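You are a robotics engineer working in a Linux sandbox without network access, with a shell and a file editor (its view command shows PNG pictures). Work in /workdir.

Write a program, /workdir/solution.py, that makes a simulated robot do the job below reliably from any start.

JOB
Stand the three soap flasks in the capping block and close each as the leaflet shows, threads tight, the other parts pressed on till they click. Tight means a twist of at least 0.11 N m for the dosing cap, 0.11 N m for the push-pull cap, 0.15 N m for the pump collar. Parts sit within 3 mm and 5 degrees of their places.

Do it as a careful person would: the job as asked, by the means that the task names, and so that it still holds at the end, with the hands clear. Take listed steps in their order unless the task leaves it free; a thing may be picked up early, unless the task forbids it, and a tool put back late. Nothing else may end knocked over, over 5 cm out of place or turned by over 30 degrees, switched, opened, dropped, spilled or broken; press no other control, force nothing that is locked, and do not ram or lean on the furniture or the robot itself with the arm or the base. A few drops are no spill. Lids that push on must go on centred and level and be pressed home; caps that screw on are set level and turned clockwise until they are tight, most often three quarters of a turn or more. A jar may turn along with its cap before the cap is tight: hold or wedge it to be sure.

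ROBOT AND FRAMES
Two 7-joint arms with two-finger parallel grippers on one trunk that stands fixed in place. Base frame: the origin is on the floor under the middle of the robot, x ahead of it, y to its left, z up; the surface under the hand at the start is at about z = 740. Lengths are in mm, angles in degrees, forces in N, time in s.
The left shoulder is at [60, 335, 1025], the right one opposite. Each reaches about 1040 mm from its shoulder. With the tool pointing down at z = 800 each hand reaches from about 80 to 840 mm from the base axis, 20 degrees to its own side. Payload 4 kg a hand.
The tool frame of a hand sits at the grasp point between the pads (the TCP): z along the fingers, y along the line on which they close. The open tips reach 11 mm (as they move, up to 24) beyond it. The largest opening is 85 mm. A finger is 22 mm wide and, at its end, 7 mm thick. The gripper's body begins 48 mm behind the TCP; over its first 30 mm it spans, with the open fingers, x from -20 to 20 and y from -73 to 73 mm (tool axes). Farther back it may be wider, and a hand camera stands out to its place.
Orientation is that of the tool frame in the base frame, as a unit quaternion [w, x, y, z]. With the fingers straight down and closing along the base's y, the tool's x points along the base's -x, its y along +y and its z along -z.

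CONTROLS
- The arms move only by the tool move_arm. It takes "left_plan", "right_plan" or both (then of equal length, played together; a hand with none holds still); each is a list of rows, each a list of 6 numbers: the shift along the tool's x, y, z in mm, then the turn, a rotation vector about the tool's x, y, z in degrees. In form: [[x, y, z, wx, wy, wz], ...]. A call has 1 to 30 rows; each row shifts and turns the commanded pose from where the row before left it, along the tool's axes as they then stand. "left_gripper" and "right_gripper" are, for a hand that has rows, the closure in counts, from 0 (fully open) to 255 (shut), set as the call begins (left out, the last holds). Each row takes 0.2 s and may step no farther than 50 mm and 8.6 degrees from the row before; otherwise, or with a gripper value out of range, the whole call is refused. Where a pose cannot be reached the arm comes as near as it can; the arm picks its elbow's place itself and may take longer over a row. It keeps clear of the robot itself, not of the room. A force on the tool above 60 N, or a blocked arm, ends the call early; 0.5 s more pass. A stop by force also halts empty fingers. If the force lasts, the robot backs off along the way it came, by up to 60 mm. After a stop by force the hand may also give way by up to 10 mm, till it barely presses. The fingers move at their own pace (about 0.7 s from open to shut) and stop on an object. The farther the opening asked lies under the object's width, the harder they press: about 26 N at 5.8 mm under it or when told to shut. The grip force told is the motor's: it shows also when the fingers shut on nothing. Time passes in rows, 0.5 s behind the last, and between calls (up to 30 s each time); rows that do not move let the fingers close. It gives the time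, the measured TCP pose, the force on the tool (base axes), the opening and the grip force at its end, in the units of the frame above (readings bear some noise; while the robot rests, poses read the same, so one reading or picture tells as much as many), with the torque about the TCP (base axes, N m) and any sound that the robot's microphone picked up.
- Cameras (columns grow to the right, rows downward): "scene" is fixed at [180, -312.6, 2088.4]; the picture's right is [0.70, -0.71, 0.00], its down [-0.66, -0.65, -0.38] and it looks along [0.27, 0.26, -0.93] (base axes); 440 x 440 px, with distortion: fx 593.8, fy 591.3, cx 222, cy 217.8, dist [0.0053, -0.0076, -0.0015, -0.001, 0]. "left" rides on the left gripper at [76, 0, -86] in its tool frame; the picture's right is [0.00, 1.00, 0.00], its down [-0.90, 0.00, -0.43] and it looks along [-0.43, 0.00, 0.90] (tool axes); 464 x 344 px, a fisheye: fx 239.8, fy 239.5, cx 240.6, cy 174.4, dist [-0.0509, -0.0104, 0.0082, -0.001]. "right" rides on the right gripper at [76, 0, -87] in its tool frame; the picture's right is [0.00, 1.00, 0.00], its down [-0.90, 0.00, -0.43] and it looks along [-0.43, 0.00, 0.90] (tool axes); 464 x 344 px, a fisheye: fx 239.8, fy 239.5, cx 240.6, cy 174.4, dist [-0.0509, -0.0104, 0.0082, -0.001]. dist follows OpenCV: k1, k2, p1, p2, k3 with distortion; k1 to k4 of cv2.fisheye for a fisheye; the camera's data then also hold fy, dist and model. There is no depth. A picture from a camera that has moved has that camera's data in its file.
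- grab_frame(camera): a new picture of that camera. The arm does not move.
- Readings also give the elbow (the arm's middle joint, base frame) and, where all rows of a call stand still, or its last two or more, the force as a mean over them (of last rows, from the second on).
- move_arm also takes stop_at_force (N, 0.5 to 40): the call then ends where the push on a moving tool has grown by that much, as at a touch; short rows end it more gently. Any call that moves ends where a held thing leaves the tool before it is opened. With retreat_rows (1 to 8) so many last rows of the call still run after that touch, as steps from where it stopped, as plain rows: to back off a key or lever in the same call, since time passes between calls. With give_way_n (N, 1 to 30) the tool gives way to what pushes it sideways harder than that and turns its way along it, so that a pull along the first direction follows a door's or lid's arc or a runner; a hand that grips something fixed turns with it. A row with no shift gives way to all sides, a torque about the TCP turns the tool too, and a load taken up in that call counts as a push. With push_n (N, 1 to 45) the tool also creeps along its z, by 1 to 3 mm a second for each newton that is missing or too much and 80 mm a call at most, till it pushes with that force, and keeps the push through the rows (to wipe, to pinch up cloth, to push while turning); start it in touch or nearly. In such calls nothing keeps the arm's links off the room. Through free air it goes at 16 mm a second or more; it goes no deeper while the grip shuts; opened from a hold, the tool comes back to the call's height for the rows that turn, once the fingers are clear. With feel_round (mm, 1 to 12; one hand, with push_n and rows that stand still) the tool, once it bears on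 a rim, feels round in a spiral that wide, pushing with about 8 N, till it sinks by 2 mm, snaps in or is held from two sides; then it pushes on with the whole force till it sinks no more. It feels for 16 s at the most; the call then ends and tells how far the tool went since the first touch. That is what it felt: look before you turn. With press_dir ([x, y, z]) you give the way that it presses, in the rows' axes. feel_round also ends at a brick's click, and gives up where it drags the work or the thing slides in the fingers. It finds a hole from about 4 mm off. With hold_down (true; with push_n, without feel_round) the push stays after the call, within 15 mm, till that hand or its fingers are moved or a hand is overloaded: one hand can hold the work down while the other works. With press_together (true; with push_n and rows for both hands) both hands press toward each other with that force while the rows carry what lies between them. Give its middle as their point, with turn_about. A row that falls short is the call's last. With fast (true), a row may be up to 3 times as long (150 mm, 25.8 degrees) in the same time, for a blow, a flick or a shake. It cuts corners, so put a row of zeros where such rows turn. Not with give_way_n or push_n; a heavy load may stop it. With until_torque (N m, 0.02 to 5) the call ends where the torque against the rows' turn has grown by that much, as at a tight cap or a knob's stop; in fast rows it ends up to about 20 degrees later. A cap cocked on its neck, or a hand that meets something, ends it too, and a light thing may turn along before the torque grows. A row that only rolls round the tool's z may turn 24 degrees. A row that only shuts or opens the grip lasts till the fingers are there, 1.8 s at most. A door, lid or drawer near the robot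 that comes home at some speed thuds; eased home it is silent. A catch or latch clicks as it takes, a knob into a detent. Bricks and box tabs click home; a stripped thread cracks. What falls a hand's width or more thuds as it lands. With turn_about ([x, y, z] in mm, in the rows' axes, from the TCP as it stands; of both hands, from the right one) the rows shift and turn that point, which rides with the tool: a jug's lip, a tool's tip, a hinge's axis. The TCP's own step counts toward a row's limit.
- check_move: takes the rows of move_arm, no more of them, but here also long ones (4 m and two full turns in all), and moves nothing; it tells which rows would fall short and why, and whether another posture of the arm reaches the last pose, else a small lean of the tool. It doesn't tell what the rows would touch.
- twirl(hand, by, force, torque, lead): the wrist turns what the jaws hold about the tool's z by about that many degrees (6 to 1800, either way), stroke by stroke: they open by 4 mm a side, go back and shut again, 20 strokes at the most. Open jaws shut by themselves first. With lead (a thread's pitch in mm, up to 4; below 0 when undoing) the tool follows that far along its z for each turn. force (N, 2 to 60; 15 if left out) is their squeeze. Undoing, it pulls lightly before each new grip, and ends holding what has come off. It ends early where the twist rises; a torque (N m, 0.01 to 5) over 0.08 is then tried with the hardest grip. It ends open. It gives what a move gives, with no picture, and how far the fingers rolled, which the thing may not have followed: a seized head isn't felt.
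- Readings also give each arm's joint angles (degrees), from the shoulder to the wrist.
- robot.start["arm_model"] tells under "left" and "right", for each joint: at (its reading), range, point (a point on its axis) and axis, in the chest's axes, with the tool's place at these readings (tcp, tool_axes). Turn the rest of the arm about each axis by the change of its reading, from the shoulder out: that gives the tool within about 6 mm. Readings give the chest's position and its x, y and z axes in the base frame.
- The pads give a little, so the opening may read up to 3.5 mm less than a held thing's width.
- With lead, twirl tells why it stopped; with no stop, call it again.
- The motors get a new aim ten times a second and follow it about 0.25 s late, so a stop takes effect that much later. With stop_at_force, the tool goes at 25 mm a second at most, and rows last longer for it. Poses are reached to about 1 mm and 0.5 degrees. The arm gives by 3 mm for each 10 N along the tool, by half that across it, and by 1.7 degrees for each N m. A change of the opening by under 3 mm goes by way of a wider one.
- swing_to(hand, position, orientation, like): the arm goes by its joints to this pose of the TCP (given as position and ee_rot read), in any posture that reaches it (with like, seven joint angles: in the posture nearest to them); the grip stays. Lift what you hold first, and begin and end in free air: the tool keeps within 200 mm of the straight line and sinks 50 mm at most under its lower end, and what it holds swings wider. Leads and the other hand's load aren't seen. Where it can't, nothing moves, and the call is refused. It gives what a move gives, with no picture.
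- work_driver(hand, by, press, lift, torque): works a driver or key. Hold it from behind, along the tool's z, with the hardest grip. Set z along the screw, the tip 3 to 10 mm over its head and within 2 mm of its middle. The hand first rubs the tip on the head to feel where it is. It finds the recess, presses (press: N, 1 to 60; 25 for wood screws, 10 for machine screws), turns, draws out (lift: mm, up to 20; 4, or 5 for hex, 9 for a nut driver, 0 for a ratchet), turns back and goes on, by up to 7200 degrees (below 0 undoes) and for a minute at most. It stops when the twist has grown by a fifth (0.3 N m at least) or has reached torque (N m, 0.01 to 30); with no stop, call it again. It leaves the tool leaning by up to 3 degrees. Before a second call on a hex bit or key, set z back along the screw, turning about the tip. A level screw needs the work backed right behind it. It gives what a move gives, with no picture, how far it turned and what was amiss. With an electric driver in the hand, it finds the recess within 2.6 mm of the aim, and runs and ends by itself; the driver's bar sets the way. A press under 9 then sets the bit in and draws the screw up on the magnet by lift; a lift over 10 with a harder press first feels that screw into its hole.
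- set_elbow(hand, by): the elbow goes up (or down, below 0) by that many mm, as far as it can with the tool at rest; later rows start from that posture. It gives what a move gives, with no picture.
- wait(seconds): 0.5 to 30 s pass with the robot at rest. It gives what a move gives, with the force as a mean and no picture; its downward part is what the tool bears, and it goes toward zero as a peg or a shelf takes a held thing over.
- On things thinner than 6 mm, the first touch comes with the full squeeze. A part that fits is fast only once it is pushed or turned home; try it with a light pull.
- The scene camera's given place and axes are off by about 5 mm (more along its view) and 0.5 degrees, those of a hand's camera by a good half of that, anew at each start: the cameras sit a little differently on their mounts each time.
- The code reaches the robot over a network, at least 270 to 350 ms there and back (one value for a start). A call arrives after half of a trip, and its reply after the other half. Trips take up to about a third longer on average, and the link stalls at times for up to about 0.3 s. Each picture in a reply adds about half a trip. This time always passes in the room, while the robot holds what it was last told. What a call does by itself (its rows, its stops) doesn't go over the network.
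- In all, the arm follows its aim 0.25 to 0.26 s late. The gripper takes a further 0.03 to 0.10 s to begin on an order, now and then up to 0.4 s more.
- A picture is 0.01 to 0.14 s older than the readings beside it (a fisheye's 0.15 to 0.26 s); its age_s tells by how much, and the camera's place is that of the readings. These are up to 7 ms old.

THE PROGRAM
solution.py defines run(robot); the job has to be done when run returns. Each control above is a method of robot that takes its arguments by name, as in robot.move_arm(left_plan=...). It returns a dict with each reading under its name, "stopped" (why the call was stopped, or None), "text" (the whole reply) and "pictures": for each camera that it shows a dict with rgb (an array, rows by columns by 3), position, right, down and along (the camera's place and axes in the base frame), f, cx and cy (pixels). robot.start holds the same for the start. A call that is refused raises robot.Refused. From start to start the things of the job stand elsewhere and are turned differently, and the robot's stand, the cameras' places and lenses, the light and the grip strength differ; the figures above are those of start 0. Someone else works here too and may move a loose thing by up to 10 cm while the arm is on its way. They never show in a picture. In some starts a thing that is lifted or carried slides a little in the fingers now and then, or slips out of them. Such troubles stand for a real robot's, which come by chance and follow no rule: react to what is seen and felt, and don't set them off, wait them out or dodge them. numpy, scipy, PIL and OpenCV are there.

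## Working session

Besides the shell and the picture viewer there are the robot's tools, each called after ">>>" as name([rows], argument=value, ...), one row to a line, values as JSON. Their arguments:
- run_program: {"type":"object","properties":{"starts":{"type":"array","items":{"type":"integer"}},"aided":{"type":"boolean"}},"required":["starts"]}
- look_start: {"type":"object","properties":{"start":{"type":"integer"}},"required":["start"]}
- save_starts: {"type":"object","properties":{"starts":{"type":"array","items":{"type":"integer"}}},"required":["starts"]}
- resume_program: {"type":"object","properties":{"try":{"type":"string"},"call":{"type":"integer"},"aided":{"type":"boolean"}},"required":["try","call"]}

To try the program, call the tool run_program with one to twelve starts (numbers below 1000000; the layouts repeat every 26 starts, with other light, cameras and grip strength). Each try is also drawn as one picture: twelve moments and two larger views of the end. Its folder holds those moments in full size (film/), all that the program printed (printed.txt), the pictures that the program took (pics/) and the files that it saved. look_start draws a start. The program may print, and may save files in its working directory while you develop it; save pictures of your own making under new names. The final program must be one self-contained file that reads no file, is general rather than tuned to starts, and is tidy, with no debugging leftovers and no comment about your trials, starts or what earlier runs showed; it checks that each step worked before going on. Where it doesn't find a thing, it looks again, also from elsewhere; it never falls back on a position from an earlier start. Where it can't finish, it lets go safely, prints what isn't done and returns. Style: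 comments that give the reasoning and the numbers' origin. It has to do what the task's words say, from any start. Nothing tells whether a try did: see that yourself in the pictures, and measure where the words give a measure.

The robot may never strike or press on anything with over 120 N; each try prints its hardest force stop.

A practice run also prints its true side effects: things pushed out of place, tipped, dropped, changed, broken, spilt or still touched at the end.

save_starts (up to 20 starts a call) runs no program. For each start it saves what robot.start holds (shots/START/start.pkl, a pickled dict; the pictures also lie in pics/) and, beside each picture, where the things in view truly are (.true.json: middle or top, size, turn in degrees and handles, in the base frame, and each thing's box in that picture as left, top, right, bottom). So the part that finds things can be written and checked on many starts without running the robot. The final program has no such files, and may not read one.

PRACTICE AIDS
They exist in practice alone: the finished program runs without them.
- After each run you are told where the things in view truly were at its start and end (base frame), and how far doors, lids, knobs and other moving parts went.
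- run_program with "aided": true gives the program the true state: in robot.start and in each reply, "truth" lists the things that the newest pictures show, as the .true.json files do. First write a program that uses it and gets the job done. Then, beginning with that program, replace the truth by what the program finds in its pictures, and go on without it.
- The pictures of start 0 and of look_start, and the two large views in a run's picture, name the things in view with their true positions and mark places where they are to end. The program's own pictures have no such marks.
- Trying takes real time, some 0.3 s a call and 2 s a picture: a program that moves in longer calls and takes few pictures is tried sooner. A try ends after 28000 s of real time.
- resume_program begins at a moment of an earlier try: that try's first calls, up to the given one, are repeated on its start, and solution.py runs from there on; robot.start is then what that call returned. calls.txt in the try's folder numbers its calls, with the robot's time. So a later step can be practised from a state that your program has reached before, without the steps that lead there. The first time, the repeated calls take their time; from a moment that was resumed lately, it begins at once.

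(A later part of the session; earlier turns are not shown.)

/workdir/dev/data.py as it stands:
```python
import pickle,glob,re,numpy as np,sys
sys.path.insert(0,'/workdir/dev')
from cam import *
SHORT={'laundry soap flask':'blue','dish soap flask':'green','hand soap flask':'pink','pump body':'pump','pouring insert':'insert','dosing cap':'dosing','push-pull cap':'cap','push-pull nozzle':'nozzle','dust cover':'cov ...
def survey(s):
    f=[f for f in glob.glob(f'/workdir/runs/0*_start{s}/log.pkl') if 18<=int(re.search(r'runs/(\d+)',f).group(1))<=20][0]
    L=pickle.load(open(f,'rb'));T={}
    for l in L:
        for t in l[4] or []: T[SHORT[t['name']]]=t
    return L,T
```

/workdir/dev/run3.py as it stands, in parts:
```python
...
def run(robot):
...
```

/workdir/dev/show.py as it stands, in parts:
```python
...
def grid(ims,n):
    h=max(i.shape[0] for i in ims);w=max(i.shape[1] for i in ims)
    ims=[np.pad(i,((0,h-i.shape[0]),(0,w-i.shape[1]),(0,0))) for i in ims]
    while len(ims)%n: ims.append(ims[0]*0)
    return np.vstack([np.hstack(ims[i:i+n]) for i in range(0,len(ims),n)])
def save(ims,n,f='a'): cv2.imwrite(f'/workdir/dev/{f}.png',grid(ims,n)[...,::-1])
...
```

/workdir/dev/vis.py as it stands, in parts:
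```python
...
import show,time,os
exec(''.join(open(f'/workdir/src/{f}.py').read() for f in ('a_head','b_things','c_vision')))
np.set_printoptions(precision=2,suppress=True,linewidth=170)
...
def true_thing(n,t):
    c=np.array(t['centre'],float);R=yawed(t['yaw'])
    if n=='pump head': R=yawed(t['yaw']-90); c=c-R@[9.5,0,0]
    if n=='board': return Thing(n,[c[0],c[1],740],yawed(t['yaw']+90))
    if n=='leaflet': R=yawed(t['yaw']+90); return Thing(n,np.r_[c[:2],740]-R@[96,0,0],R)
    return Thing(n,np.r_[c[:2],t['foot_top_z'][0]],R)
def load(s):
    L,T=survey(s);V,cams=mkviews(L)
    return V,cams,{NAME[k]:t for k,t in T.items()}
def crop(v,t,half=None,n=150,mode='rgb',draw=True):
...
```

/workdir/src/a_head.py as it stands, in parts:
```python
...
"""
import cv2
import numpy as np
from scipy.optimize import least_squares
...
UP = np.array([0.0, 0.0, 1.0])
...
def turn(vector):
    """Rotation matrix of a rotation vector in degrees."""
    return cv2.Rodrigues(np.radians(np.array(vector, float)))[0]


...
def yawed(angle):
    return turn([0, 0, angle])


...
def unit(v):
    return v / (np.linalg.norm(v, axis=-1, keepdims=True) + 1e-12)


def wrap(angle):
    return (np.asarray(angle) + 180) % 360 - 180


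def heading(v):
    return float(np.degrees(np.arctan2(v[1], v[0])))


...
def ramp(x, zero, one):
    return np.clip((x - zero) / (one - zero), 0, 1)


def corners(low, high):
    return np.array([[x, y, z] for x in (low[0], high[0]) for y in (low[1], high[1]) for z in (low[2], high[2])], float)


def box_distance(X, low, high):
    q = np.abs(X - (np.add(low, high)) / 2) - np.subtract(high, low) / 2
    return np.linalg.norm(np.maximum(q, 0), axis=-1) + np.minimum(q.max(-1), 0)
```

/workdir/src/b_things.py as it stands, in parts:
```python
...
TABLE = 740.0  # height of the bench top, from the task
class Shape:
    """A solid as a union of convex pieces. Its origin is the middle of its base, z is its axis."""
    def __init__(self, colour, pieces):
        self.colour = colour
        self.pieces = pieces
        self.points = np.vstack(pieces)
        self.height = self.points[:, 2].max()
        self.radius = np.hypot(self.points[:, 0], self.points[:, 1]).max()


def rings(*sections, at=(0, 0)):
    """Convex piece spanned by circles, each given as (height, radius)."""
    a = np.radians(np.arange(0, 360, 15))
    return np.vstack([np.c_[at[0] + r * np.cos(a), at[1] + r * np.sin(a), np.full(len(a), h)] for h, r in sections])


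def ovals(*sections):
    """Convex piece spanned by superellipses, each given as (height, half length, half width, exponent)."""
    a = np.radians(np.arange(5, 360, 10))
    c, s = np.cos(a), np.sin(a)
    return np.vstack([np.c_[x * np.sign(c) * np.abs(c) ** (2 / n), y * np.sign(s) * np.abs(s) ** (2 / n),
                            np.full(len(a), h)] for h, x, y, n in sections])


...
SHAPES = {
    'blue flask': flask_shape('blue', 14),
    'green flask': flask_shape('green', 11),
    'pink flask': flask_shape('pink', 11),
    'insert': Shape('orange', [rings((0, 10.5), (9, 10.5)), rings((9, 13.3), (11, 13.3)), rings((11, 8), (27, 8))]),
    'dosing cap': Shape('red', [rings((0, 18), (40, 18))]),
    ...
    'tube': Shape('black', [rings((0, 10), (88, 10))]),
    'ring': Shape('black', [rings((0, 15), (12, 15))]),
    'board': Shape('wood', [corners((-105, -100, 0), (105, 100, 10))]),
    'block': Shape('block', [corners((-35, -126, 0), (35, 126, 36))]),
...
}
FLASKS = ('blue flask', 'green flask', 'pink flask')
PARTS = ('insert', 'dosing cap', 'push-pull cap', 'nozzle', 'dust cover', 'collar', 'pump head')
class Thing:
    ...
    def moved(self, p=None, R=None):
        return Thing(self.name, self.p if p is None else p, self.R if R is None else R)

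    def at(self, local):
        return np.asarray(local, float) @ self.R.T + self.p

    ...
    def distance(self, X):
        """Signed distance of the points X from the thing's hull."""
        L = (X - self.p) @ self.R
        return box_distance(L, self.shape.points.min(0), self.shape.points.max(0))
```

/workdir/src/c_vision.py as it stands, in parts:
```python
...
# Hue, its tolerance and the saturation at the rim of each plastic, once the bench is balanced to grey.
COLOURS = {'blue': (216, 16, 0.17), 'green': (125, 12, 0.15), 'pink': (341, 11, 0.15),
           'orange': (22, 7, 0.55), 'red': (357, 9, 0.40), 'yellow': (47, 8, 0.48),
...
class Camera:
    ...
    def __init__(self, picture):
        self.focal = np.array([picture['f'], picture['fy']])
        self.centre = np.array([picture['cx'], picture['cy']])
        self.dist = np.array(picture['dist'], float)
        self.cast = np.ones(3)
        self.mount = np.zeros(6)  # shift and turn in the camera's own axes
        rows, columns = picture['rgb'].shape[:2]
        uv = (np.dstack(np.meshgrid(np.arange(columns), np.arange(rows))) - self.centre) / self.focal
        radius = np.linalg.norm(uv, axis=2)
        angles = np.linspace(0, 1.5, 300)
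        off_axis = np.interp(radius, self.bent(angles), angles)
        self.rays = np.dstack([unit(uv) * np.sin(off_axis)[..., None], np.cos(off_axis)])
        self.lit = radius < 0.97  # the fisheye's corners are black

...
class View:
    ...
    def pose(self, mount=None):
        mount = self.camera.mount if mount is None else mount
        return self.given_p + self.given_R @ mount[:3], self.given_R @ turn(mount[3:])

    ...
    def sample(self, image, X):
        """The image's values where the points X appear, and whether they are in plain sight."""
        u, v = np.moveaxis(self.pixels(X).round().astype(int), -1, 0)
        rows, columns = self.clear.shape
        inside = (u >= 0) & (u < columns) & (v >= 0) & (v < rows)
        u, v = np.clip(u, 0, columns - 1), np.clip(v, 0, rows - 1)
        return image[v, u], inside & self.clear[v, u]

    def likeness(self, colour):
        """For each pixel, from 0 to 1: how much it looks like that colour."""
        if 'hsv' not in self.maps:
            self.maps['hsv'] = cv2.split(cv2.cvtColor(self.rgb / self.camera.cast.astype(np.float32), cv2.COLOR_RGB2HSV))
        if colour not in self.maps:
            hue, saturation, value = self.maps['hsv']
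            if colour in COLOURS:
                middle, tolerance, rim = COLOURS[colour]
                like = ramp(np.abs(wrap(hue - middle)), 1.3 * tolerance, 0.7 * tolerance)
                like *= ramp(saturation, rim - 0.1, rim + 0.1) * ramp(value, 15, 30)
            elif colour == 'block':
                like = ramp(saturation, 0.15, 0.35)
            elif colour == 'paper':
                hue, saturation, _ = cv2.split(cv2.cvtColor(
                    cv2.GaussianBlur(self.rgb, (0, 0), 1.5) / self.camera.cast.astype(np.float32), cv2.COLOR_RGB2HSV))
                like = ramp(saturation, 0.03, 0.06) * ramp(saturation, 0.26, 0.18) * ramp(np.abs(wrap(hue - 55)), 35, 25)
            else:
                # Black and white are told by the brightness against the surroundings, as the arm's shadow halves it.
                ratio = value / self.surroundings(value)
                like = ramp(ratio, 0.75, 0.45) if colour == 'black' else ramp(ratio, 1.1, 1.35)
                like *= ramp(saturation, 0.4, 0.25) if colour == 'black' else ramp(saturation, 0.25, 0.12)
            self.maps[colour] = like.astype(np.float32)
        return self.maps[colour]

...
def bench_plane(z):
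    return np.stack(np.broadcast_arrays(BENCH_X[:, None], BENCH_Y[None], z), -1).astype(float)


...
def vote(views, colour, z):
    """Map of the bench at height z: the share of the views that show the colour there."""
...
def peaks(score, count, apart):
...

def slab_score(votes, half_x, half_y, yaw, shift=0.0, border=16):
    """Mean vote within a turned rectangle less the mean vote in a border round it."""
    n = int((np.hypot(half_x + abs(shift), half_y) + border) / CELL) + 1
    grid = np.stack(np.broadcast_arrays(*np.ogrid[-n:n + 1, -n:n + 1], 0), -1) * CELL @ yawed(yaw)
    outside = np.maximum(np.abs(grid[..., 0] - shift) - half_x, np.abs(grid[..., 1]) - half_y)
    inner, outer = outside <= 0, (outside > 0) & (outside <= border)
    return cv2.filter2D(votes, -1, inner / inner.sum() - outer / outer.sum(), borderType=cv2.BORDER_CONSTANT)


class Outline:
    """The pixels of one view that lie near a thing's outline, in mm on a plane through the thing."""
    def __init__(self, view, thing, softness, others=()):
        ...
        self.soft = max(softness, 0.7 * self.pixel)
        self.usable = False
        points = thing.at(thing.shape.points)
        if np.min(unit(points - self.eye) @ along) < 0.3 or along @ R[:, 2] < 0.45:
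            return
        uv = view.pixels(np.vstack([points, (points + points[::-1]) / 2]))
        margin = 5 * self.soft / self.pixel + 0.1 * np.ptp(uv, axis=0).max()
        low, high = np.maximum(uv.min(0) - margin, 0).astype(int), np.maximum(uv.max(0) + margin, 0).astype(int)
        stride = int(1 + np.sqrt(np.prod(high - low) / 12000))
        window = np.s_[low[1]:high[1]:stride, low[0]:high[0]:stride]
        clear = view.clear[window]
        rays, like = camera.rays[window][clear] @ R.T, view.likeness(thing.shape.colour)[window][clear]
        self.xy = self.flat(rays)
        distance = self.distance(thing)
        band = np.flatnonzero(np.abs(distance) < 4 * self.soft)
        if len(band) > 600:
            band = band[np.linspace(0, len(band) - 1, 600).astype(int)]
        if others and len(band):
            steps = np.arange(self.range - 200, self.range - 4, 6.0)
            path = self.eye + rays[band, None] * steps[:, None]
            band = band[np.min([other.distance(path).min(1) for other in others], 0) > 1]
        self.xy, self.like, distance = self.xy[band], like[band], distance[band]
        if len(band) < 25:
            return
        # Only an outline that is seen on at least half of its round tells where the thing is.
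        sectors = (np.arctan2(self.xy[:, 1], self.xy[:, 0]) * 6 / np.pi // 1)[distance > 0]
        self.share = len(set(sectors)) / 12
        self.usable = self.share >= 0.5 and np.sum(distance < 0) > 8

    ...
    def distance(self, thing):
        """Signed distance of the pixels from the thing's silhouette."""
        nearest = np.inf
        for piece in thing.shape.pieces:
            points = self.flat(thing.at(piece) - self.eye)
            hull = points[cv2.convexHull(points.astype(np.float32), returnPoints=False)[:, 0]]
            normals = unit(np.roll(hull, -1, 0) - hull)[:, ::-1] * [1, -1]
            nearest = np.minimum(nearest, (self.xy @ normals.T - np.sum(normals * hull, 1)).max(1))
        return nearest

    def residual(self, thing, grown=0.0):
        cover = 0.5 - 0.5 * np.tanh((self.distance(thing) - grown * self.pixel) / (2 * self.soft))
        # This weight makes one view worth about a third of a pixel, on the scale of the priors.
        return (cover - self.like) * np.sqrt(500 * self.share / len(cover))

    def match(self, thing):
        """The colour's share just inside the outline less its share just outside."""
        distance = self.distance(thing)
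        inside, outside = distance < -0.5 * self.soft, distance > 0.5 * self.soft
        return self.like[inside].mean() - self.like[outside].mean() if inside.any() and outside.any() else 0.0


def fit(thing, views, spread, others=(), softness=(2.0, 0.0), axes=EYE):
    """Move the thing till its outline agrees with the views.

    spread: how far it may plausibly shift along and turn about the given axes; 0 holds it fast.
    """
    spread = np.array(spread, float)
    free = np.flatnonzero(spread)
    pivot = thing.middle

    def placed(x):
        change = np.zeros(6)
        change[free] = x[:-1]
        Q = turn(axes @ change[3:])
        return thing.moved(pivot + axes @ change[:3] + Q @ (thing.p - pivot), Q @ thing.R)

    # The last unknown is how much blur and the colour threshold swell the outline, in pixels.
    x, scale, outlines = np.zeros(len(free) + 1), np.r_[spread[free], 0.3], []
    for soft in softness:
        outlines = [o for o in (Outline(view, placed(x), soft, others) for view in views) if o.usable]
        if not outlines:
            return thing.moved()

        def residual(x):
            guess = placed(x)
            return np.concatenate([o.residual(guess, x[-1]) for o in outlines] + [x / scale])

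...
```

View /workdir/dev/a.png

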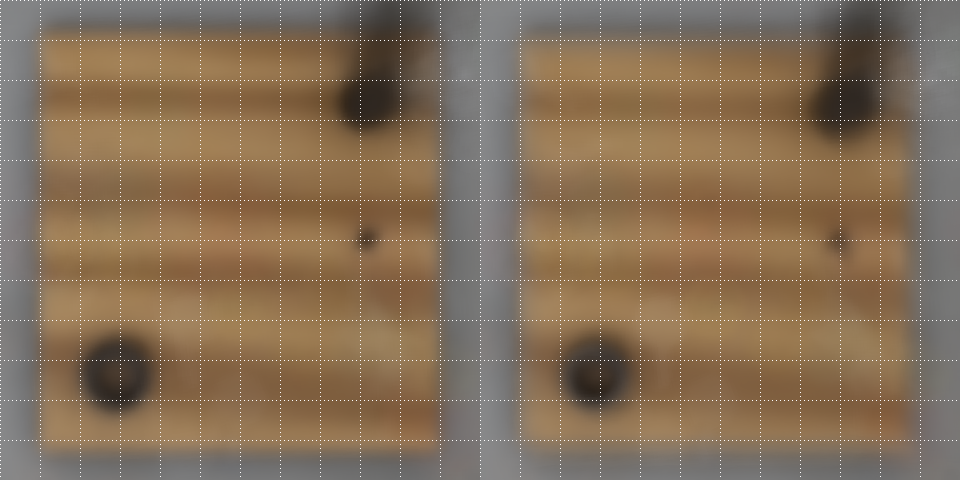

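```bash
cd /workdir && python - <<'EOF'
import re
s=open('src/c_vision.py').read()
a=s.index("            elif colour == 'paper':");b=s.index("            else:\n                # Black and white")
s=s[:a]+"""            elif colour == 'paper':
                level, ok = self.sample(value, bench_plane(TABLE)[10:-30:3, 35:-30:3])
                like = ramp(cv2.dilate(value, np.ones((3, 3))) / np.median(level[ok]), 1.05, 1.3) * ramp(saturation, 0.3, 0.2)
"""+s[b:]
s=s.replace("""                like = ramp(ratio, 0.75, 0.45) if colour == 'black' else ramp(ratio, 1.1, 1.35)
                like *= ramp(saturation, 0.4, 0.25) if colour == 'black' else ramp(saturation, 0.25, 0.12)
""","""                if colour == 'black':
                    like = ramp(ratio, 0.75, 0.45) * ramp(saturation * ratio, 0.3, 0.2)
                else:
                    like = ramp(ratio, 1.1, 1.35) * ramp(saturation, 0.25, 0.12)
""")
s=s.replace("radius < 0.97","radius < 1.0").replace("'blue': (216, 16, 0.17), 'green': (125, 12, 0.15), 'pink': (341, 11, 0.15)","'blue': (216, 16, 0.14), 'green': (125, 13, 0.13), 'pink': (341, 12, 0.12)")
open('src/c_vision.py','w').write(s)
s=open('src/b_things.py').read()
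s=s.replace("""    'ring': Shape('black', [rings((0, 15), (12, 15))]),
""","""    'ring': Shape('black', [rings((0, 16.5), (12, 16.5))]),
    'peg': Shape('black', [rings((0, 4), (16, 4))]),
""")
s=s.replace("""        L = (X - self.p) @ self.R
        return box_distance(L, self.shape.points.min(0), self.shape.points.max(0))
""","""        L, shape = (X - self.p) @ self.R, self.shape
        if self.name == 'leaflet':
            # The sheet leans back by 28 degrees; its foot plate and prop fill the space behind it.
            return np.maximum(box_distance(L, (0, -210, 0), (193, 210, 265)), L @ [-0.883, 0, 0.469])
        if self.name == 'block':
            solid = np.minimum(box_distance(L, *shape.bounds), box_distance(L, (-14, -150, 0), (14, 150, 8)))
            L = L - np.clip(np.round(L[..., 1:2] / PITCH), -1, 1) * [0, PITCH, 0]
            return np.maximum(solid, -box_distance(L, (-17.7, -27, POCKET_FLOOR), (17.7, 27, 200)))
        if self.name == 'board':
            return box_distance(L, *shape.bounds)
        nearest, r = np.inf, np.hypot(L[..., 0], L[..., 1])
        for low, high in shape.piece_bounds:
            if np.allclose(low[:2], -high[0]):
                piece = box_distance(np.stack([r, L[..., 2]], -1), (-high[0], low[2]), (high[0], high[2]))
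            else:
                piece = box_distance(L, low, high)
            nearest = np.minimum(nearest, piece)
        return nearest
""")
s=s.replace("""        self.height = self""","""        self.bounds = self.points.min(0), self.points.max(0)
        self.piece_bounds = [(piece.min(0), piece.max(0)) for piece in pieces]
        self.height = self""")
s=s.replace("FLASKS = (","PITCH, POCKET_FLOOR = 84.2, 8.0  # spacing of the block's pockets, and their floor over the bench\nON_BOARD = {'tube': (68, -62, 10), 'peg': (0, -62, 10), 'ring': (-66, 62, 10)}\nFLASKS = (")
open('src/b_things.py','w').write(s)
EOF
cat > src/d_scene.py <<'EOF'

# ---------------------------------------------------------------- finding the things

STANDING, TURNING, FREE = (15, 15, 0, 0, 0, 0), (15, 15, 0, 0, 0, 30), (10, 10, 6, 25, 25, 25)


def best_of(things):
    return max(things, key=lambda thing: thing.match)


class Scene:
    """What is known of the bench: every thing's last seen pose."""

    def __init__(self):
        self.things = {}
        self.pockets = {}  # flask name -> offset of its pocket along the block

    def __getitem__(self, name):
        return self.things[name]

    def others(self, *names):
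        return [thing for name, thing in self.things.items() if name not in names]

    def screens(self, thing):
        """Things near enough to hide a part of this one. The board only ever lies under it."""
        return [other for other in self.others(thing.name, 'board') if other.distance(thing.middle) < 150]

    def floor(self, xy):
        """Height of what a small thing would stand on at this place."""
        heights = np.arange(TABLE + 40, TABLE, -0.5)
        column = np.c_[np.tile(xy[:2], (len(heights), 1)), heights]
        solid = np.min([self[name].distance(column) for name in ('block', 'board')], 0) <= 0
        return heights[solid].max() if solid.any() else TABLE

    def find_slab(self, views, name, votes):
        half_x, half_y, _ = SHAPES[name].bounds[1]
        _, xy, yaw = max((peaks(slab_score(votes, half_x, half_y, yaw), 1, 0)[0] + (yaw,) for yaw in range(-90, 90, 6)),
                         key=lambda found: found[0])
        return fit(Thing(name, [*xy, TABLE], yawed(yaw)), views, TURNING, softness=(4, 2))

    def find_block(self, views):
        """The block, turned so that its labels face along its own -x, and the label of each pocket."""
        block = self.find_slab(views, 'block', vote(views, 'block', TABLE + 20))
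        readings = []
        for side in (block, block.moved(R=block.R @ yawed(180))):
            facing = [view for view in views if (view.pose()[0] - side.p) @ side.R[:, 0] < -80]
            score = np.zeros((3, 3))
            for view in facing:
                for i, name in enumerate(FLASKS):
                    for j in range(3):
                        patch = side.at([[-35, (j - 1) * PITCH + y, z] for y in (-15, -5, 5, 15) for z in (14, 18, 22)])
                        like, ok = view.sample(view.likeness(SHAPES[name].colour), patch)
                        score[i, j] += np.mean(like * ok)
            order = max(permutations(range(3)), key=lambda order: score[range(3), order].sum())
            readings.append((score[range(3), order].sum(), side, order))
        strength, side, order = max(readings, key=lambda reading: reading[0])
        side.match = block.match if strength > 1 else 0.0
        self.pockets = {name: (j - 1) * PITCH for name, j in zip(FLASKS, order)}
        return side

    def find_board(self, views):
        """The board is nearly square; the black tube and ring on it tell how it is turned."""
        votes = vote(views, 'wood', TABLE + 8) * (self['block'].distance(bench_plane(TABLE + 8)) > 20)
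        board = self.find_slab(views, 'board', votes.astype(np.float32))

        def blackness(guess):
            tube = guess.at(np.array(ON_BOARD['tube']) + np.outer([10, 30, 50, 70], UP))
            return sum(np.sum(np.multiply(*view.sample(view.likeness('black'), tube))) for view in views)

        board = max((board.moved(R=board.R @ yawed(a)) for a in (0, 90, 180, 270)), key=blackness)
        return fit(board, views, TURNING, softness=(2, 0))

    def find_leaflet(self, views):
        """A bright sheet that rises from the bench, with bare bench before its foot."""
        levels = [(vote(views, 'paper', TABLE + z), z * 0.53) for z in (10, 60, 130, 200)]
        found = []
        for yaw in range(-40, 41, 4):
            score = slab_score(levels[0][0], 16, 210, yaw, shift=16, border=0.1)
            score = sum(slab_score(votes, 6, 210, yaw, shift=back + 8, border=24) for votes, back in levels)
            score += edge_score(levels[0][0], yaw)
            found.append(peaks(score, 1, 0)[0] + (yaw,))
        _, xy, yaw = max(found, key=lambda f: f[0])
        return fit(Thing('leaflet', [*xy, TABLE], yawed(yaw)), views, TURNING, softness=(6, 3))

    def find_flask(self, views, name):
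        colour = SHAPES[name].colour
        score = sum(vote(views, colour, TABLE + z) for z in (20, 50, 80, 105))
        score *= self['leaflet'].distance(bench_plane(TABLE + 60)) > 10
        xy = peaks(cv2.GaussianBlur(score, (0, 0), 2), 1, 0)[0][1]
        guesses = [fit(Thing(name, [*xy, TABLE], yawed(yaw)), views, TURNING, softness=(3,)) for yaw in (0, 60, 120)]
        guess = best_of(guesses)
        return fit(guess, views, TURNING, self.screens(guess), softness=(1.5, 0))

    def find_part(self, views, name):
        shape, z = SHAPES[name], TABLE + 5 + 0.6 * SHAPES[name].height
        votes = vote(views, shape.colour, z)
        score = cv2.GaussianBlur(votes, (0, 0), 1.3) - cv2.GaussianBlur(votes, (0, 0), 6)
        plane = bench_plane(z)
        for other in self.others(name, 'board'):
            score[other.distance(plane) < 5] = -1
        spots = peaks(score, 3, 25)
        guess = best_of([self.standing(views, name, xy) for strength, xy in spots if strength >= 0.5 * spots[0][0]])
        return self.settle(views, guess)

    def standing(self, views, name, xy):
        guess = Thing(name, [*xy, self.floor(xy)])
        if name != 'pump head':
            return fit(guess, views, (15, 15, 5, 0, 0, 0), self.screens(guess))
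        guess = fit(guess, views, (15, 15, 5, 0, 0, 0), softness=(3,))
        guess = best_of([fit(guess.moved(R=yawed(yaw)), views, TURNING, softness=(1.5,)) for yaw in range(0, 360, 45)])
        return fit(guess, views, (5, 5, 5, 0, 0, 20), self.screens(guess), softness=(1.5, 0))

    def settle(self, views, guess):
        """Decide between standing, leaning and lying."""
        return guess

    def survey(self, views):
        self.things['block'] = self.find_block(views)
        self.things['leaflet'] = self.find_leaflet(views)
        self.things['board'] = board = self.find_board(views)
        for name, place in ON_BOARD.items():
            self.things[name] = Thing(name, board.at(place))
        for name in FLASKS:
            self.things[name] = self.find_flask(views, name)
        for name in PARTS:
            self.things[name] = self.find_part(views, name)

EOF
python - <<'EOF'
s=open('/workdir/src/d_scene.py').read()
a=s.index("        levels = [(vote");b=s.index("        _, xy, yaw = max(found, key=lambda f")
s=s[:a]+'''        low, high = vote(views, 'paper', TABLE + 10), vote(views, 'paper', TABLE + 120)
        found = [peaks(slab_score(low, 30, 210, yaw, shift=32, behind=False)
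                       + slab_score(high, 20, 210, yaw, shift=70, behind=False), 1, 0)[0] + (yaw,)
                 for yaw in range(-40, 41, 4)]
'''+s[b:]
open('/workdir/src/d_scene.py','w').write(s)
s=open('/workdir/src/c_vision.py').read()
s=s.replace("shift=0.0, border=16):","shift=0.0, behind=True, border=16):").replace("    return cv2.filter2D(votes","    if not behind:\n        outer &= grid[..., 0] < shift + half_x\n    return cv2.filter2D(votes")
open('/workdir/src/c_vision.py','w').write(s)
s=open('/workdir/src/a_head.py').read()
s=s.replace("import cv2\n","from itertools import permutations\n\nimport cv2\n")
open('/workdir/src/a_head.py','w').write(s)
EOF
sed -i "s/'c_vision')))/'c_vision','d_scene')))/" dev/vis.py
cat > dev/ev1.py <<'EOF'
import os;os.environ['OMP_NUM_THREADS']=os.environ['OPENBLAS_NUM_THREADS']='1'
from vis import *
cv2.setNumThreads(1)
def one(s):
    t0=time.time();V,cams,T=load(s);S=Scene();S.survey(V)
    out=[]
    for n,t in S.things.items():
        if n not in T: continue
        g=true_thing(n,T[n]);e=(t.middle-(np.array(T[n]['centre']) if T[n]['tilt']>5 else g.middle));ye=float(wrap(heading(t.R[:,0])-heading(g.R[:,0])))
        if 'flask' in n: ye=(ye+90)%180-90
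        if n in PARTS and n!='pump head': ye=0
        out.append((s,n,e,ye,t.match,T[n]['tilt'],t.tilt))
    b=S['block']
    return out,(s,b.p[:2],heading(b.R[:,0]),b.match,list(S.pockets.values()),time.time()-t0),S
if __name__=='__main__':
    from multiprocessing import Pool
    ss=[int(a) for a in sys.argv[1:]] or range(26)
    R=Pool(2).map(one,ss)
    pickle.dump({r[1][0]:({n:(t.p,t.R) for n,t in r[2].things.items()},r[2].pockets) for r in R},open('scenes.pkl','wb'))
    print(' '.join(f"{b[0]}:{b[1][0]:.1f},{b[1][1]:.1f},{b[2]:.1f},m{b[3]:.2f}{'' if b[4][0]>50 and b[4][2]<-50 else '!!'}" for _,b,_ in R),'time',np.mean([r[1][-1] for r in R]))
    A=[o for r in R for o in r[0]]
    for n in dict.fromkeys(a[1] for a in A):
        B=[a for a in A if a[1]==n];lim=12 if n=='leaflet' else 3
        bad=[a for a in B if np.abs(a[2]).max()>lim or abs(a[3])>6 or abs(a[5]-a[6])>8];G=[a for a in B if not any(a is b for b in bad)]
        if G: print(f"{n:14}",'mean',np.mean([a[2] for a in G],0),'sd',np.std([a[2] for a in G],0),'yaw %.1f %.1f'%(np.mean([a[3] for a in G]),np.std([a[3] for a in G])),'match %.2f %.2f'%(min(a[4] for a in G),np.mean([a[4] for a in G])))
        for a in bad[:7]: print('    BAD',n,a[0],a[2].round(),round(a[3]),'m%.2f'%a[4],'tilt',a[5],round(a[6]))
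EOF
cd dev && time python ev1.py
```

```text
0:612.9,102.2,-0.2,m0.77 1:660.8,99.1,0.1,m0.77 2:611.8,-1.8,-0.3,m0.66 3:661.1,0.3,-0.5,m0.75 4:712.8,-3.0,-0.4,m0.69 5:659.1,50.1,-0.5,m0.74 6:661.1,100.5,0.3,m0.57 7:661.3,-1.7,-0.3,m0.80 8:660.4,99.2,-0.1,m0.64 9:610.1,50.7,-0.3,m0.64 10:660.8,49.7,-0.2,m0.69 11:611.3,0.4,-0.2,m0.74 12:660.0,50.3,0.2,m0.69 13:660.6,100.6,-0.3,m0.59 14:609.6,97.4,-0.3,m0.66 15:612.3,99.5,0.2,m0.73 16:612.7,100.0,-0.2,m0.75 17:660.3,0.6,-0.8,m0.58 18:660.1,49.9,-0.0,m0.68 19:663.5,48.4,-0.3,m0.63 20:611.7,1.0,-0.2,m0.63 21:660.6,2.5,0.0,m0.78 22:611.0,99.3,-0.1,m0.75 23:662.5,1.1,-0.2,m0.80 24:661.9,51.7,-0.0,m0.72 25:662.0,99.7,0.3,m0.68 time 16.19801043547117
leaflet        mean [ 3.08 -1.09  0.  ] sd [2.37 2.06 0.  ] yaw -0.2 0.6 match 0.46 0.58
    BAD leaflet 0 [-485.   45.    0.] 2 m0.10 tilt 0 0
    BAD leaflet 1 [-522. -120.    0.] 9 m0.10 tilt 0 0
    BAD leaflet 2 [-480.   48.    0.] -9 m0.15 tilt 0 0
    BAD leaflet 6 [-486.   35.    0.] 10 m0.11 tilt 0 0
    BAD leaflet 8 [-537.  -43.    0.] -13 m0.04 tilt 0 0
    BAD leaflet 9 [165. 422.   0.] -35 m0.28 tilt 0 0
    BAD leaflet 11 [-468.  167.    0.] -8 m0.14 tilt 0 0
board          mean [-0.22 -0.3   0.  ] sd [0.91 1.21 0.  ] yaw -0.1 0.3 match 0.42 0.62
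    BAD board 22 [-1. -4.  0.] 0 m0.51 tilt 0 0
blue flask     mean [0.13 0.5  0.  ] sd [1.11 1.23 0.  ] yaw 0.1 2.1 match 0.41 0.54
    BAD blue flask 2 [4. 2. 0.] -1 m0.65 tilt 0 0
    BAD blue flask 6 [-1.  3.  0.] -4 m0.50 tilt 0 0
    BAD blue flask 9 [-4.  1.  0.] -1 m0.59 tilt 0 0
    BAD blue flask 12 [-4. -2.  0.] 0 m0.51 tilt 0 0
    BAD blue flask 13 [0. 3. 0.] -1 m0.37 tilt 0 0
    BAD blue flask 20 [-2.  3.  0.] 7 m0.37 tilt 0 0
    BAD blue flask 23 [-0.  3.  0.] 3 m0.49 tilt 0 0
green flask    mean [-0.61  0.34  0.  ] sd [1.5  1.28 0.  ] yaw 0.2 2.7 match 0.34 0.47
    BAD green flask 4 [-1.  6.  0.] -3 m0.54 tilt 0 0
    BAD green flask 6 [-22.  14.   0.] -20 m0.61 tilt 0 0
    BAD green flask 8 [-2.  4.  0.] 0 m0.62 tilt 0 0
    BAD green flask 9 [-1.  3.  0.] 6 m0.48 tilt 0 0
    BAD green flask 11 [-2. -2.  0.] 6 m0.46 tilt 0 0
    BAD green flask 13 [0. 4. 0.] 4 m0.44 tilt 0 0
    BAD green flask 15 [ 1. -1.  0.] 7 m0.42 tilt 0 0
pink flask     mean [-0.55  1.07  0.  ] sd [1.12 0.89 0.  ] yaw 0.3 1.9 match 0.48 0.54
    BAD pink flask 4 [-0. -3.  0.] -2 m0.53 tilt 0 0
    BAD pink flask 11 [-3. -4.  0.] 1 m0.55 tilt 0 0
    BAD pink flask 13 [-10.   6.   0.] 5 m0.24 tilt 0 0
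    BAD pink flask 16 [580.  12.   0.] -1 m0.00 tilt 0 0
    BAD pink flask 18 [-4.  1.  0.] -3 m0.58 tilt 0 0
    BAD pink flask 19 [7. 1. 0.] 4 m0.54 tilt 0 0
insert         mean [-0.34  0.4  -1.14] sd [1.14 1.19 1.09] yaw 0.0 0.0 match 0.48 0.66
    BAD insert 2 [-1. -3.  3.] 0 m0.53 tilt 0 0
    BAD insert 3 [-1. -1. -4.] 0 m0.81 tilt 0 0
    BAD insert 4 [ 0. -4.  0.] 0 m0.69 tilt 0 0
    BAD insert 6 [ -2.  -2. -10.] 0 m0.55 tilt 0 0
    BAD insert 8 [ 0. -3. -4.] 0 m0.57 tilt 0 0
    BAD insert 9 [-1. -0. -4.] 0 m0.52 tilt 0 0
    BAD insert 10 [2. 0. 3.] 0 m0.55 tilt 108 0
dosing cap     mean [ 0.47 -0.95  0.64] sd [1.33 0.96 1.57] yaw 0.0 0.0 match 0.46 0.66
    BAD dosing cap 3 [ 0. -1. -1.] 0 m0.64 tilt 90 0
    BAD dosing cap 5 [-3. -4. -4.] 0 m0.58 tilt 0 0
    BAD dosing cap 6 [ 2. -1. -3.] 0 m0.66 tilt 0 0
    BAD dosing cap 8 [ 1. -1. -5.] 0 m0.58 tilt 0 0
    BAD dosing cap 11 [-5.  5.  5.] 0 m0.66 tilt 0 0
    BAD dosing cap 12 [-4.  4.  4.] 0 m0.84 tilt 0 0
    BAD dosing cap 14 [-2.  1. -4.] 0 m0.67 tilt 0 0
push-pull cap  mean [-0.34 -0.54 -0.02] sd [1.   0.95 1.14] yaw 0.0 0.0 match 0.48 0.68
    BAD push-pull cap 0 [615. 123.  -1.] 0 m0.02 tilt 0 0
    BAD push-pull cap 2 [-3. -3.  3.] 0 m0.58 tilt 0 0
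    BAD push-pull cap 5 [ 3. -4. -7.] 0 m0.71 tilt 0 0
    BAD push-pull cap 6 [ 12.  -1. -15.] 0 m0.44 tilt 0 0
    BAD push-pull cap 8 [564. 118.  -0.] 0 m0.04 tilt 0 0
    BAD push-pull cap 11 [503. 108.  -0.] 0 m0.03 tilt 0 0
    BAD push-pull cap 12 [-1.  3.  4.] 0 m0.73 tilt 0 0
nozzle         mean [-0.2   0.39  1.08] sd [1.44 1.23 1.05] yaw 0.0 0.0 match 0.51 0.67
    BAD nozzle 0 [179. 317.   0.] 0 m0.00 tilt 0 0
    BAD nozzle 2 [-1. -4.  3.] 0 m0.50 tilt 0 0
    BAD nozzle 4 [-1. -4.  4.] 0 m0.66 tilt 0 0
    BAD nozzle 5 [ 6. -1. -7.] 0 m0.57 tilt 0 0
    BAD nozzle 8 [ 1. -1. -3.] 0 m0.61 tilt 0 0
    BAD nozzle 11 [2. 3. 4.] 0 m0.77 tilt 0 0
    BAD nozzle 13 [-163.  523.   -3.] 0 m0.48 tilt 0 0
dust cover     mean [-1.29  0.71  0.92] sd [1.16 1.46 1.39] yaw 0.0 0.0 match 0.31 0.53
    BAD dust cover 0 [17.  8.  0.] 0 m0.00 tilt 0 0
    BAD dust cover 1 [-0. -0. -4.] 0 m0.54 tilt 90 0
    BAD dust cover 2 [1. 0. 5.] 0 m0.31 tilt 0 0
    BAD dust cover 9 [-2.  2.  5.] 0 m0.43 tilt 0 0
    BAD dust cover 11 [-4.  3.  3.] 0 m0.64 tilt 0 0
    BAD dust cover 12 [-1.  2.  4.] 0 m0.36 tilt 0 0
    BAD dust cover 13 [-2. -0.  6.] 0 m0.25 tilt 0 0
collar         mean [ 1.1  -1.08 -0.99] sd [1.73 0.98 1.62] yaw 0.0 0.0 match 0.45 0.64
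    BAD collar 0 [ 2. -1. -3.] 0 m0.67 tilt 0 0
    BAD collar 2 [-155. -171.   11.] 0 m0.47 tilt 0 0
    BAD collar 3 [ 0. -3. -4.] 0 m0.84 tilt 0 0
    BAD collar 4 [-1. -2. -4.] 0 m0.68 tilt 0 0
    BAD collar 5 [-3. -4. -7.] 0 m0.54 tilt 0 0
    BAD collar 6 [ 5. -2. -5.] 0 m0.51 tilt 0 0
    BAD collar 8 [ 0. -3. -6.] 0 m0.65 tilt 0 0
pump head      mean [-1.    0.86  0.03] sd [1.21 0.99 1.53] yaw -0.0 2.1 match 0.51 0.61
    BAD pump head 1 [-2.  5. -3.] -6 m0.66 tilt 0 0
    BAD pump head 2 [-2. -4.  1.] -5 m0.47 tilt 0 0
    BAD pump head 4 [-4. -0.  7.] 1 m0.46 tilt 0 0
    BAD pump head 6 [-1. -2. -5.] 1 m0.56 tilt 0 0
    BAD pump head 9 [ 2. -5. -4.] -9 m0.65 tilt 0 0
    BAD pump head 11 [-1.  1.  3.] 1 m0.58 tilt 0 0
    BAD pump head 15 [-3. -0.  4.] 0 m0.56 tilt 0 0
real	3m41.113s
user	6m56.556s
sys	0m1.282s
```

```bash
cd /workdir && python - <<'EOF'
s=open('src/c_vision.py').read()
a=s.index("                like = ramp(cv2.dilate(value");b=s.index("            else:\n                # Black and white")
s=s[:a]+"""                # Sunlit bench and walls are bright too, but only the leaflet has thin dark lines all over.
                paper = cv2.morphologyEx(value, cv2.MORPH_CLOSE, np.ones((7, 7))) + 1
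                like = ramp(paper / np.median(level[ok]), 1.0, 1.25) * ramp(saturation, 0.35, 0.25)
                lines = cv2.blur(ramp(1 - value / paper, 0.1, 0.2) * like * self.clear, (41, 41))
                like *= ramp(lines, 0.01, 0.03)
"""+s[b:]
s+='''
def calibrate(things, views, softness, spread=(10, 10, 0, 0, 0, 10)):
    """Correct the cameras' mountings, and the things' places with them, till all views agree."""
    cameras = list({id(view.camera): view.camera for view in views}.values())
    size = 6 * (len(cameras) + len(things))
    # The mountings are off by about 3 mm and 0.3 degrees, says the task.
    scale = np.r_[np.tile([3, 3, 3, 0.4, 0.4, 0.4], len(cameras)), np.tile(np.maximum(spread, 1e-3), len(things))]
    for soft in softness:
        H, g = np.diag(scale ** -2.0), np.zeros(size)
        g[:6 * len(cameras)] = np.concatenate([camera.mount for camera in cameras])
        g /= scale ** 2
        for i, thing in enumerate(things):
            screens = [other for other in things if other is not thing and other.name != 'board'
                       and other.distance(thing.middle) < 150]
            for view in views:
                outline = Outline(view, thing, soft, screens)
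                if not outline.usable:
                    continue
                r = outline.residual(thing)
                J = np.stack([outline.residual(thing.nudged(step)) - r for step in 0.1 * np.eye(6)], 1) / 0.1
                swell = (outline.residual(thing, 0.1) - r) / 0.1
                swell /= np.sqrt(swell @ swell + 1)
                J, r = J - np.outer(swell, swell @ J), r - swell * (swell @ r)
                # A camera that shifts or turns sees what it would see if the thing moved the other way.
                eye, R = view.pose()
                link, j, k = np.zeros((6, size)), 6 * cameras.index(view.camera), 6 * (len(cameras) + i)
                link[:3, j:j + 3] = link[3:, j + 3:j + 6] = -R
                link[:3, j + 3:j + 6] = np.radians(np.cross(thing.middle - eye, R.T).T)
                link[:, k:k + 6] = np.eye(6)
                weight = (0.02 + max(outline.match(thing), 0)) ** 2 / max(outline.pixel / outline.soft, 1)
                H += weight * link.T @ (J.T @ J) @ link
                g += weight * link.T @ (J.T @ r)
        step = -np.linalg.solve(H, g).reshape(-1, 6)
        for camera, change in zip(cameras, step):
            camera.mount = camera.mount + change
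        for thing, change in zip(things, step[len(cameras):]):
            better = thing.nudged(change)
            thing.p, thing.R = better.p, better.R

'''
s=s.replace("""    pivot = thing.middle

    def placed(x):
        change = np.zeros(6)
        change[free] = x[:-1]
        Q = turn(axes @ change[3:])
        return thing.moved(pivot + axes @ change[:3] + Q @ (thing.p - pivot), Q @ thing.R)
""","""
    def placed(x):
        change = np.zeros(6)
        change[free] = x[:-1]
        return thing.nudged(np.r_[axes @ change[:3], axes @ change[3:]])
""").replace(" / max(outline.pixel / outline.soft, 1)","")
open('src/c_vision.py','w').write(s)
s=open('src/b_things.py').read()
s=s.replace("    def at(self, local):",'''    def nudged(self, change):
        """Shifted by the first three numbers and turned about its middle by the last three."""
        Q, middle = turn(change[3:]), self.middle
        return self.moved(middle + change[:3] + Q @ (self.p - middle), Q @ self.R)

    def at(self, local):''')
open('src/b_things.py','w').write(s)
EOF
cat > dev/cal1.py <<'EOF'
import os;os.environ['OMP_NUM_THREADS']=os.environ['OPENBLAS_NUM_THREADS']='1'
from vis import *
cv2.setNumThreads(1)
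def tt(T): return [true_thing(n,t) for n,t in T.items() if n not in('leaflet','pump') and t['tilt']<3]
def one(s):
    V,cams,T=load(s);t0=time.time()
    calibrate(tt(T),V,(3,3,2,2,1,0,0,0),spread=(0,0,0,0,0,0))
    return s,{c:cams[c].mount for c in cams},time.time()-t0
if __name__=='__main__':
    from multiprocessing import Pool
    R=Pool(2).map(one,range(26))
    pickle.dump({s:m for s,m,_ in R},open('mounts.pkl','wb'))
    for c in('left','right'):
        M=np.array([m[c] for _,m,_ in R]);print(c,M.mean(0),M.std(0),np.abs(M).max(0))
    print(R[0][2])
EOF
cd dev && time python cal1.py && python - <<'EOF'
from vis import *
M=pickle.load(open('mounts.pkl','rb'))
ims=[]
for s in (0,4,7,12):
    V,cams,T=load(s)
    for c in cams: cams[c].mount=M[s][c]
    for n in FLASKS+PARTS:
        t=true_thing(n,T[n]);O=[Outline(v,t,0) for v in V];O=[o for o in O if o.usable and o.share>.9]
        o=min(O,key=lambda o:o.range*(1 if s in(0,4) else -unit(t.p-o.eye)[2]**3))
        ims.append(crop(o.view,t,n=140))
show.save(ims,10)
EOF
```

```text
left [ 0.72 -0.81  0.4  -0.09 -0.03 -0.1 ] [1.84 1.98 4.09 0.2  0.16 0.2 ] [ 4.45  4.59 10.61  0.57  0.37  0.54]
right [ 1.09 -0.57  1.65 -0.15  0.02  0.04] [2.1  1.86 4.1  0.23 0.18 0.15] [ 5.01  4.41 10.63  0.61  0.5   0.38]
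13.714847803115845
real	2m46.393s
user	5m10.175s
sys	0m1.679s
```

View /workdir/dev/a.png

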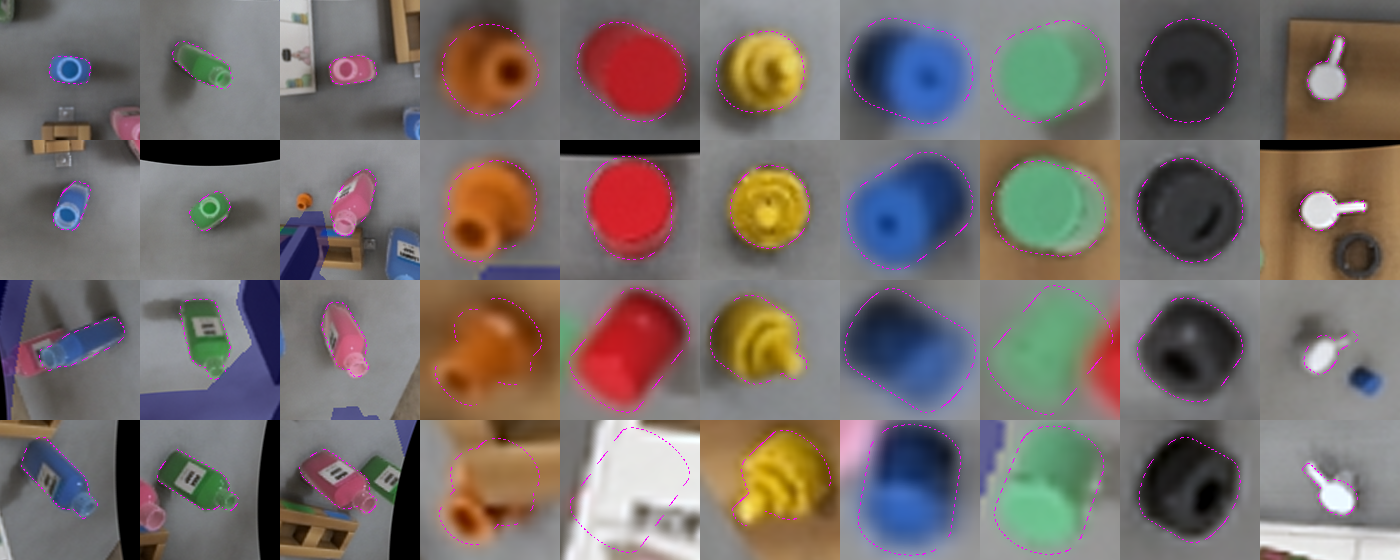

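```bash
cd /workdir/dev && OMP_NUM_THREADS=1 OPENBLAS_NUM_THREADS=1 python - <<'EOF' 2>&1 | cut -c1-130 | head -24
from cal1 import *
import cProfile,pstats
cProfile.run('one(0)','prof');pstats.Stats('prof').sort_stats('tottime').print_stats(12)
EOF
```

```text
Mon Dec 21 17:29:42 2026    prof

         1111951 function calls (1111920 primitive calls) in 14.846 seconds

   Ordered by: internal time
   List reduced from 320 to 12 due to restriction <12>

   ncalls  tottime  percall  cumtime  percall filename:lineno(function)
    65960    3.733    0.000    3.733    0.000 {method 'reduce' of 'numpy.ufunc' objects}
     6985    1.692    0.000    5.009    0.001 <string>:388(distance)
     3133    1.147    0.000    3.860    0.001 <string>:61(box_distance)
     1740    0.947    0.001    5.562    0.003 <string>:154(distance)
      880    0.943    0.001    9.027    0.010 <string>:347(__init__)
    12515    0.407    0.000    0.407    0.000 <string>:384(flat)
    19186    0.344    0.000    0.382    0.000 <string>:143(at)
    11812    0.340    0.000    0.340    0.000 {convexHull}
       82    0.277    0.003    0.277    0.003 <string>:41(wrap)
        1    0.245    0.245   14.652   14.652 <string>:446(calibrate)
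```

```bash
cd /workdir && python - <<'EOF'
s=open('src/a_head.py').read()
a=s.index("def box_distance")
s=s[:a]+'''def box_distance(X, low, high):
    gaps = [np.maximum(a - X[..., i], X[..., i] - b) for i, (a, b) in enumerate(zip(low, high))]
    return np.sqrt(sum(np.maximum(gap, 0) ** 2 for gap in gaps)) + np.minimum(np.maximum.reduce(gaps), 0)

'''
s=s.replace("np.linalg.norm(v, axis=-1, keepdims=True) + 1e-12","np.sqrt(np.einsum('...i,...i', v, v))[..., None] + 1e-12")
open('src/a_head.py','w').write(s)
s=open('src/c_vision.py').read()
s=s.replace("(self.xy @ normals.T - np.sum(normals * hull, 1)).max(1))","(normals @ self.xy.T - np.sum(normals * hull, 1)[:, None]).max(0))")
s=s.replace("""        if len(band) > 600:
            band = band[np.linspace(0, len(band) - 1, 600).astype(int)]
        if others and len(band):
            steps = np.arange(self.range - 200, self.range - 4, 6.0)
            path = self.eye + rays[band, None] * steps[:, None]
            band = band[np.min([other.distance(path).min(1) for other in others], 0) > 1]
""","""        if len(band) > 500:
            band = band[np.linspace(0, len(band) - 1, 500).astype(int)]
        steps, extent = np.arange(self.range - 4, 40, -5.0)[:70], np.abs(self.xy[band]).max(initial=0) * 1.4
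        for other in others:
            near = steps[other.distance(self.eye + along * steps[:, None]) < extent]
            if len(near) and len(band):
                band = band[other.distance(self.eye + rays[band] * near[:, None, None]).min(0) > 1.5]
""").replace("np.prod(high - low) / 12000","np.prod(high - low) / 8000")
s=s.replace("np.abs(wrap(hue - middle))","180 - np.abs(np.abs(hue - middle) - 180)")
open('src/c_vision.py','w').write(s)
EOF
cat > dev/dims.py <<'EOF'
import os;os.environ['OMP_NUM_THREADS']=os.environ['OPENBLAS_NUM_THREADS']='1'
from vis import *
M=pickle.load(open('mounts.pkl','rb'))
fl=lambda c:(lambda x:Shape(c,[ovals((0,x[0],x[1],x[2]),(x[3],x[0],x[1],x[2]),(94,x[4],x[5],3),(x[6],x[7],x[7],2)),rings((x[6],x[7]),(120,x[7]))]))
P={'blue flask':(fl('blue'),[26,17,3.5,83,22,15.5,103,14]),'green flask':(fl('green'),[26,17,3.5,83,22,15.5,103,11]),'pink flask':(fl('pink'),[26,17,3.5,83,22,15.5,103,11]),
'insert':(lambda x:Shape('orange',[rings((0,x[0]),(9,x[0])),rings((9,x[1]),(11,x[1])),rings((11,x[2]),(27,x[3]))]),[10.5,13.3,8,8]),
'dosing cap':(lambda x:Shape('red',[rings((0,x[0]),(x[2],x[1]))]),[18,18,40]),
'push-pull cap':(lambda x:Shape('yellow',[rings((0,x[0]),(x[1],x[0])),rings((17,x[2]),(21,x[2])),rings((21,x[3]),(36,x[3]))]),[15.5,17,10.5,4.7]),
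'nozzle':(lambda x:Shape('navy',[rings((0,x[0]),(x[2],x[1]))]),[9,9,18]),
'dust cover':(lambda x:Shape('mint',[rings((x[3],x[0]),(x[2],x[1]))]),[14,14,29,0]),
'collar':(lambda x:Shape('black',[rings((0,x[0]),(x[2],x[1]))]),[16.2,16.2,18]),
'pump head':(lambda x:Shape('white',[rings((x[0],x[1]),(24,x[1])),rings((0,x[2]),(x[3],x[2]))@turn([0,90,0]).T+[0,0,x[4]]]),[16,13,3.5,32,20]),
'board':(lambda x:Shape('wood',[corners((-x[0],-x[1],0),(x[0],x[1],x[2]))]),[105,100,10]),
'block':(lambda x:Shape('block',[corners((-x[0],-x[1],0),(x[0],x[1],x[2]))]),[35,126,36])}
SC=pickle.load(open('scenes.pkl','rb'))
O={n:[] for n in P}
for s in range(0,26):
    V,cams,T=load(s)
    for c in cams: cams[c].mount=M[s][c]
    th={n:true_thing(n,t) for n,t in T.items() if t['tilt']<3}
    bp=SC[s][0]['block'][0];th['block']=Thing('block',[round((bp[0]-10)/50)*50+10,round(bp[1]/50)*50,740])
    for n in P:
        if n not in th: continue
        for v in V:
            o=Outline(v,th[n],0,[t for k,t in th.items() if k not in(n,'board')])
            if o.usable and o.share>.8 and o.range<430 and o.match(th[n])>.5: o.view=None;O[n].append((o,th[n]))
for n,(f,x0) in P.items():
    def res(x):
        sh=f(x);r=[]
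        for o,t in O[n][:70]: t.shape=sh;r.append(o.residual(t))
        return np.concatenate(r+[(x-x0)*2])
    x=least_squares(res,np.array(x0,float),diff_step=0.005,max_nfev=8).x
    print(n,len(O[n]),x,'match %.2f'%np.mean([o.match(t) for o,t in O[n]]))
EOF
cd dev && time python dims.py
```

```text
blue flask 106 [ 26.45  15.95   4.33  85.16  23.33  18.38 103.04  15.05] match 0.71
green flask 84 [ 25.26  12.72   4.28  85.22  22.79  17.06 103.02  10.35] match 0.66
pink flask 97 [ 26.17  15.86   4.32  85.88  22.63  17.71 103.04  11.7 ] match 0.70
insert 50 [10.21 12.77  8.03  6.6 ] match 0.87
dosing cap 44 [16.1  17.91 38.19] match 0.84
push-pull cap 52 [15.19 16.15 10.5   4.01] match 0.86
nozzle 46 [ 7.79  9.6  16.61] match 0.94
dust cover 17 [10.39 13.54 27.02  0.82] match 0.85
collar 26 [16.77 16.89 16.63] match 0.77
pump head 71 [17.69 12.22  2.81 30.66 18.83] match 0.91
board 74 [105.05  99.8    8.73] match 0.87
block 25 [ 36.64 127.32  34.64] match 0.72
real	0m49.374s
user	0m48.706s
sys	0m0.671s
```

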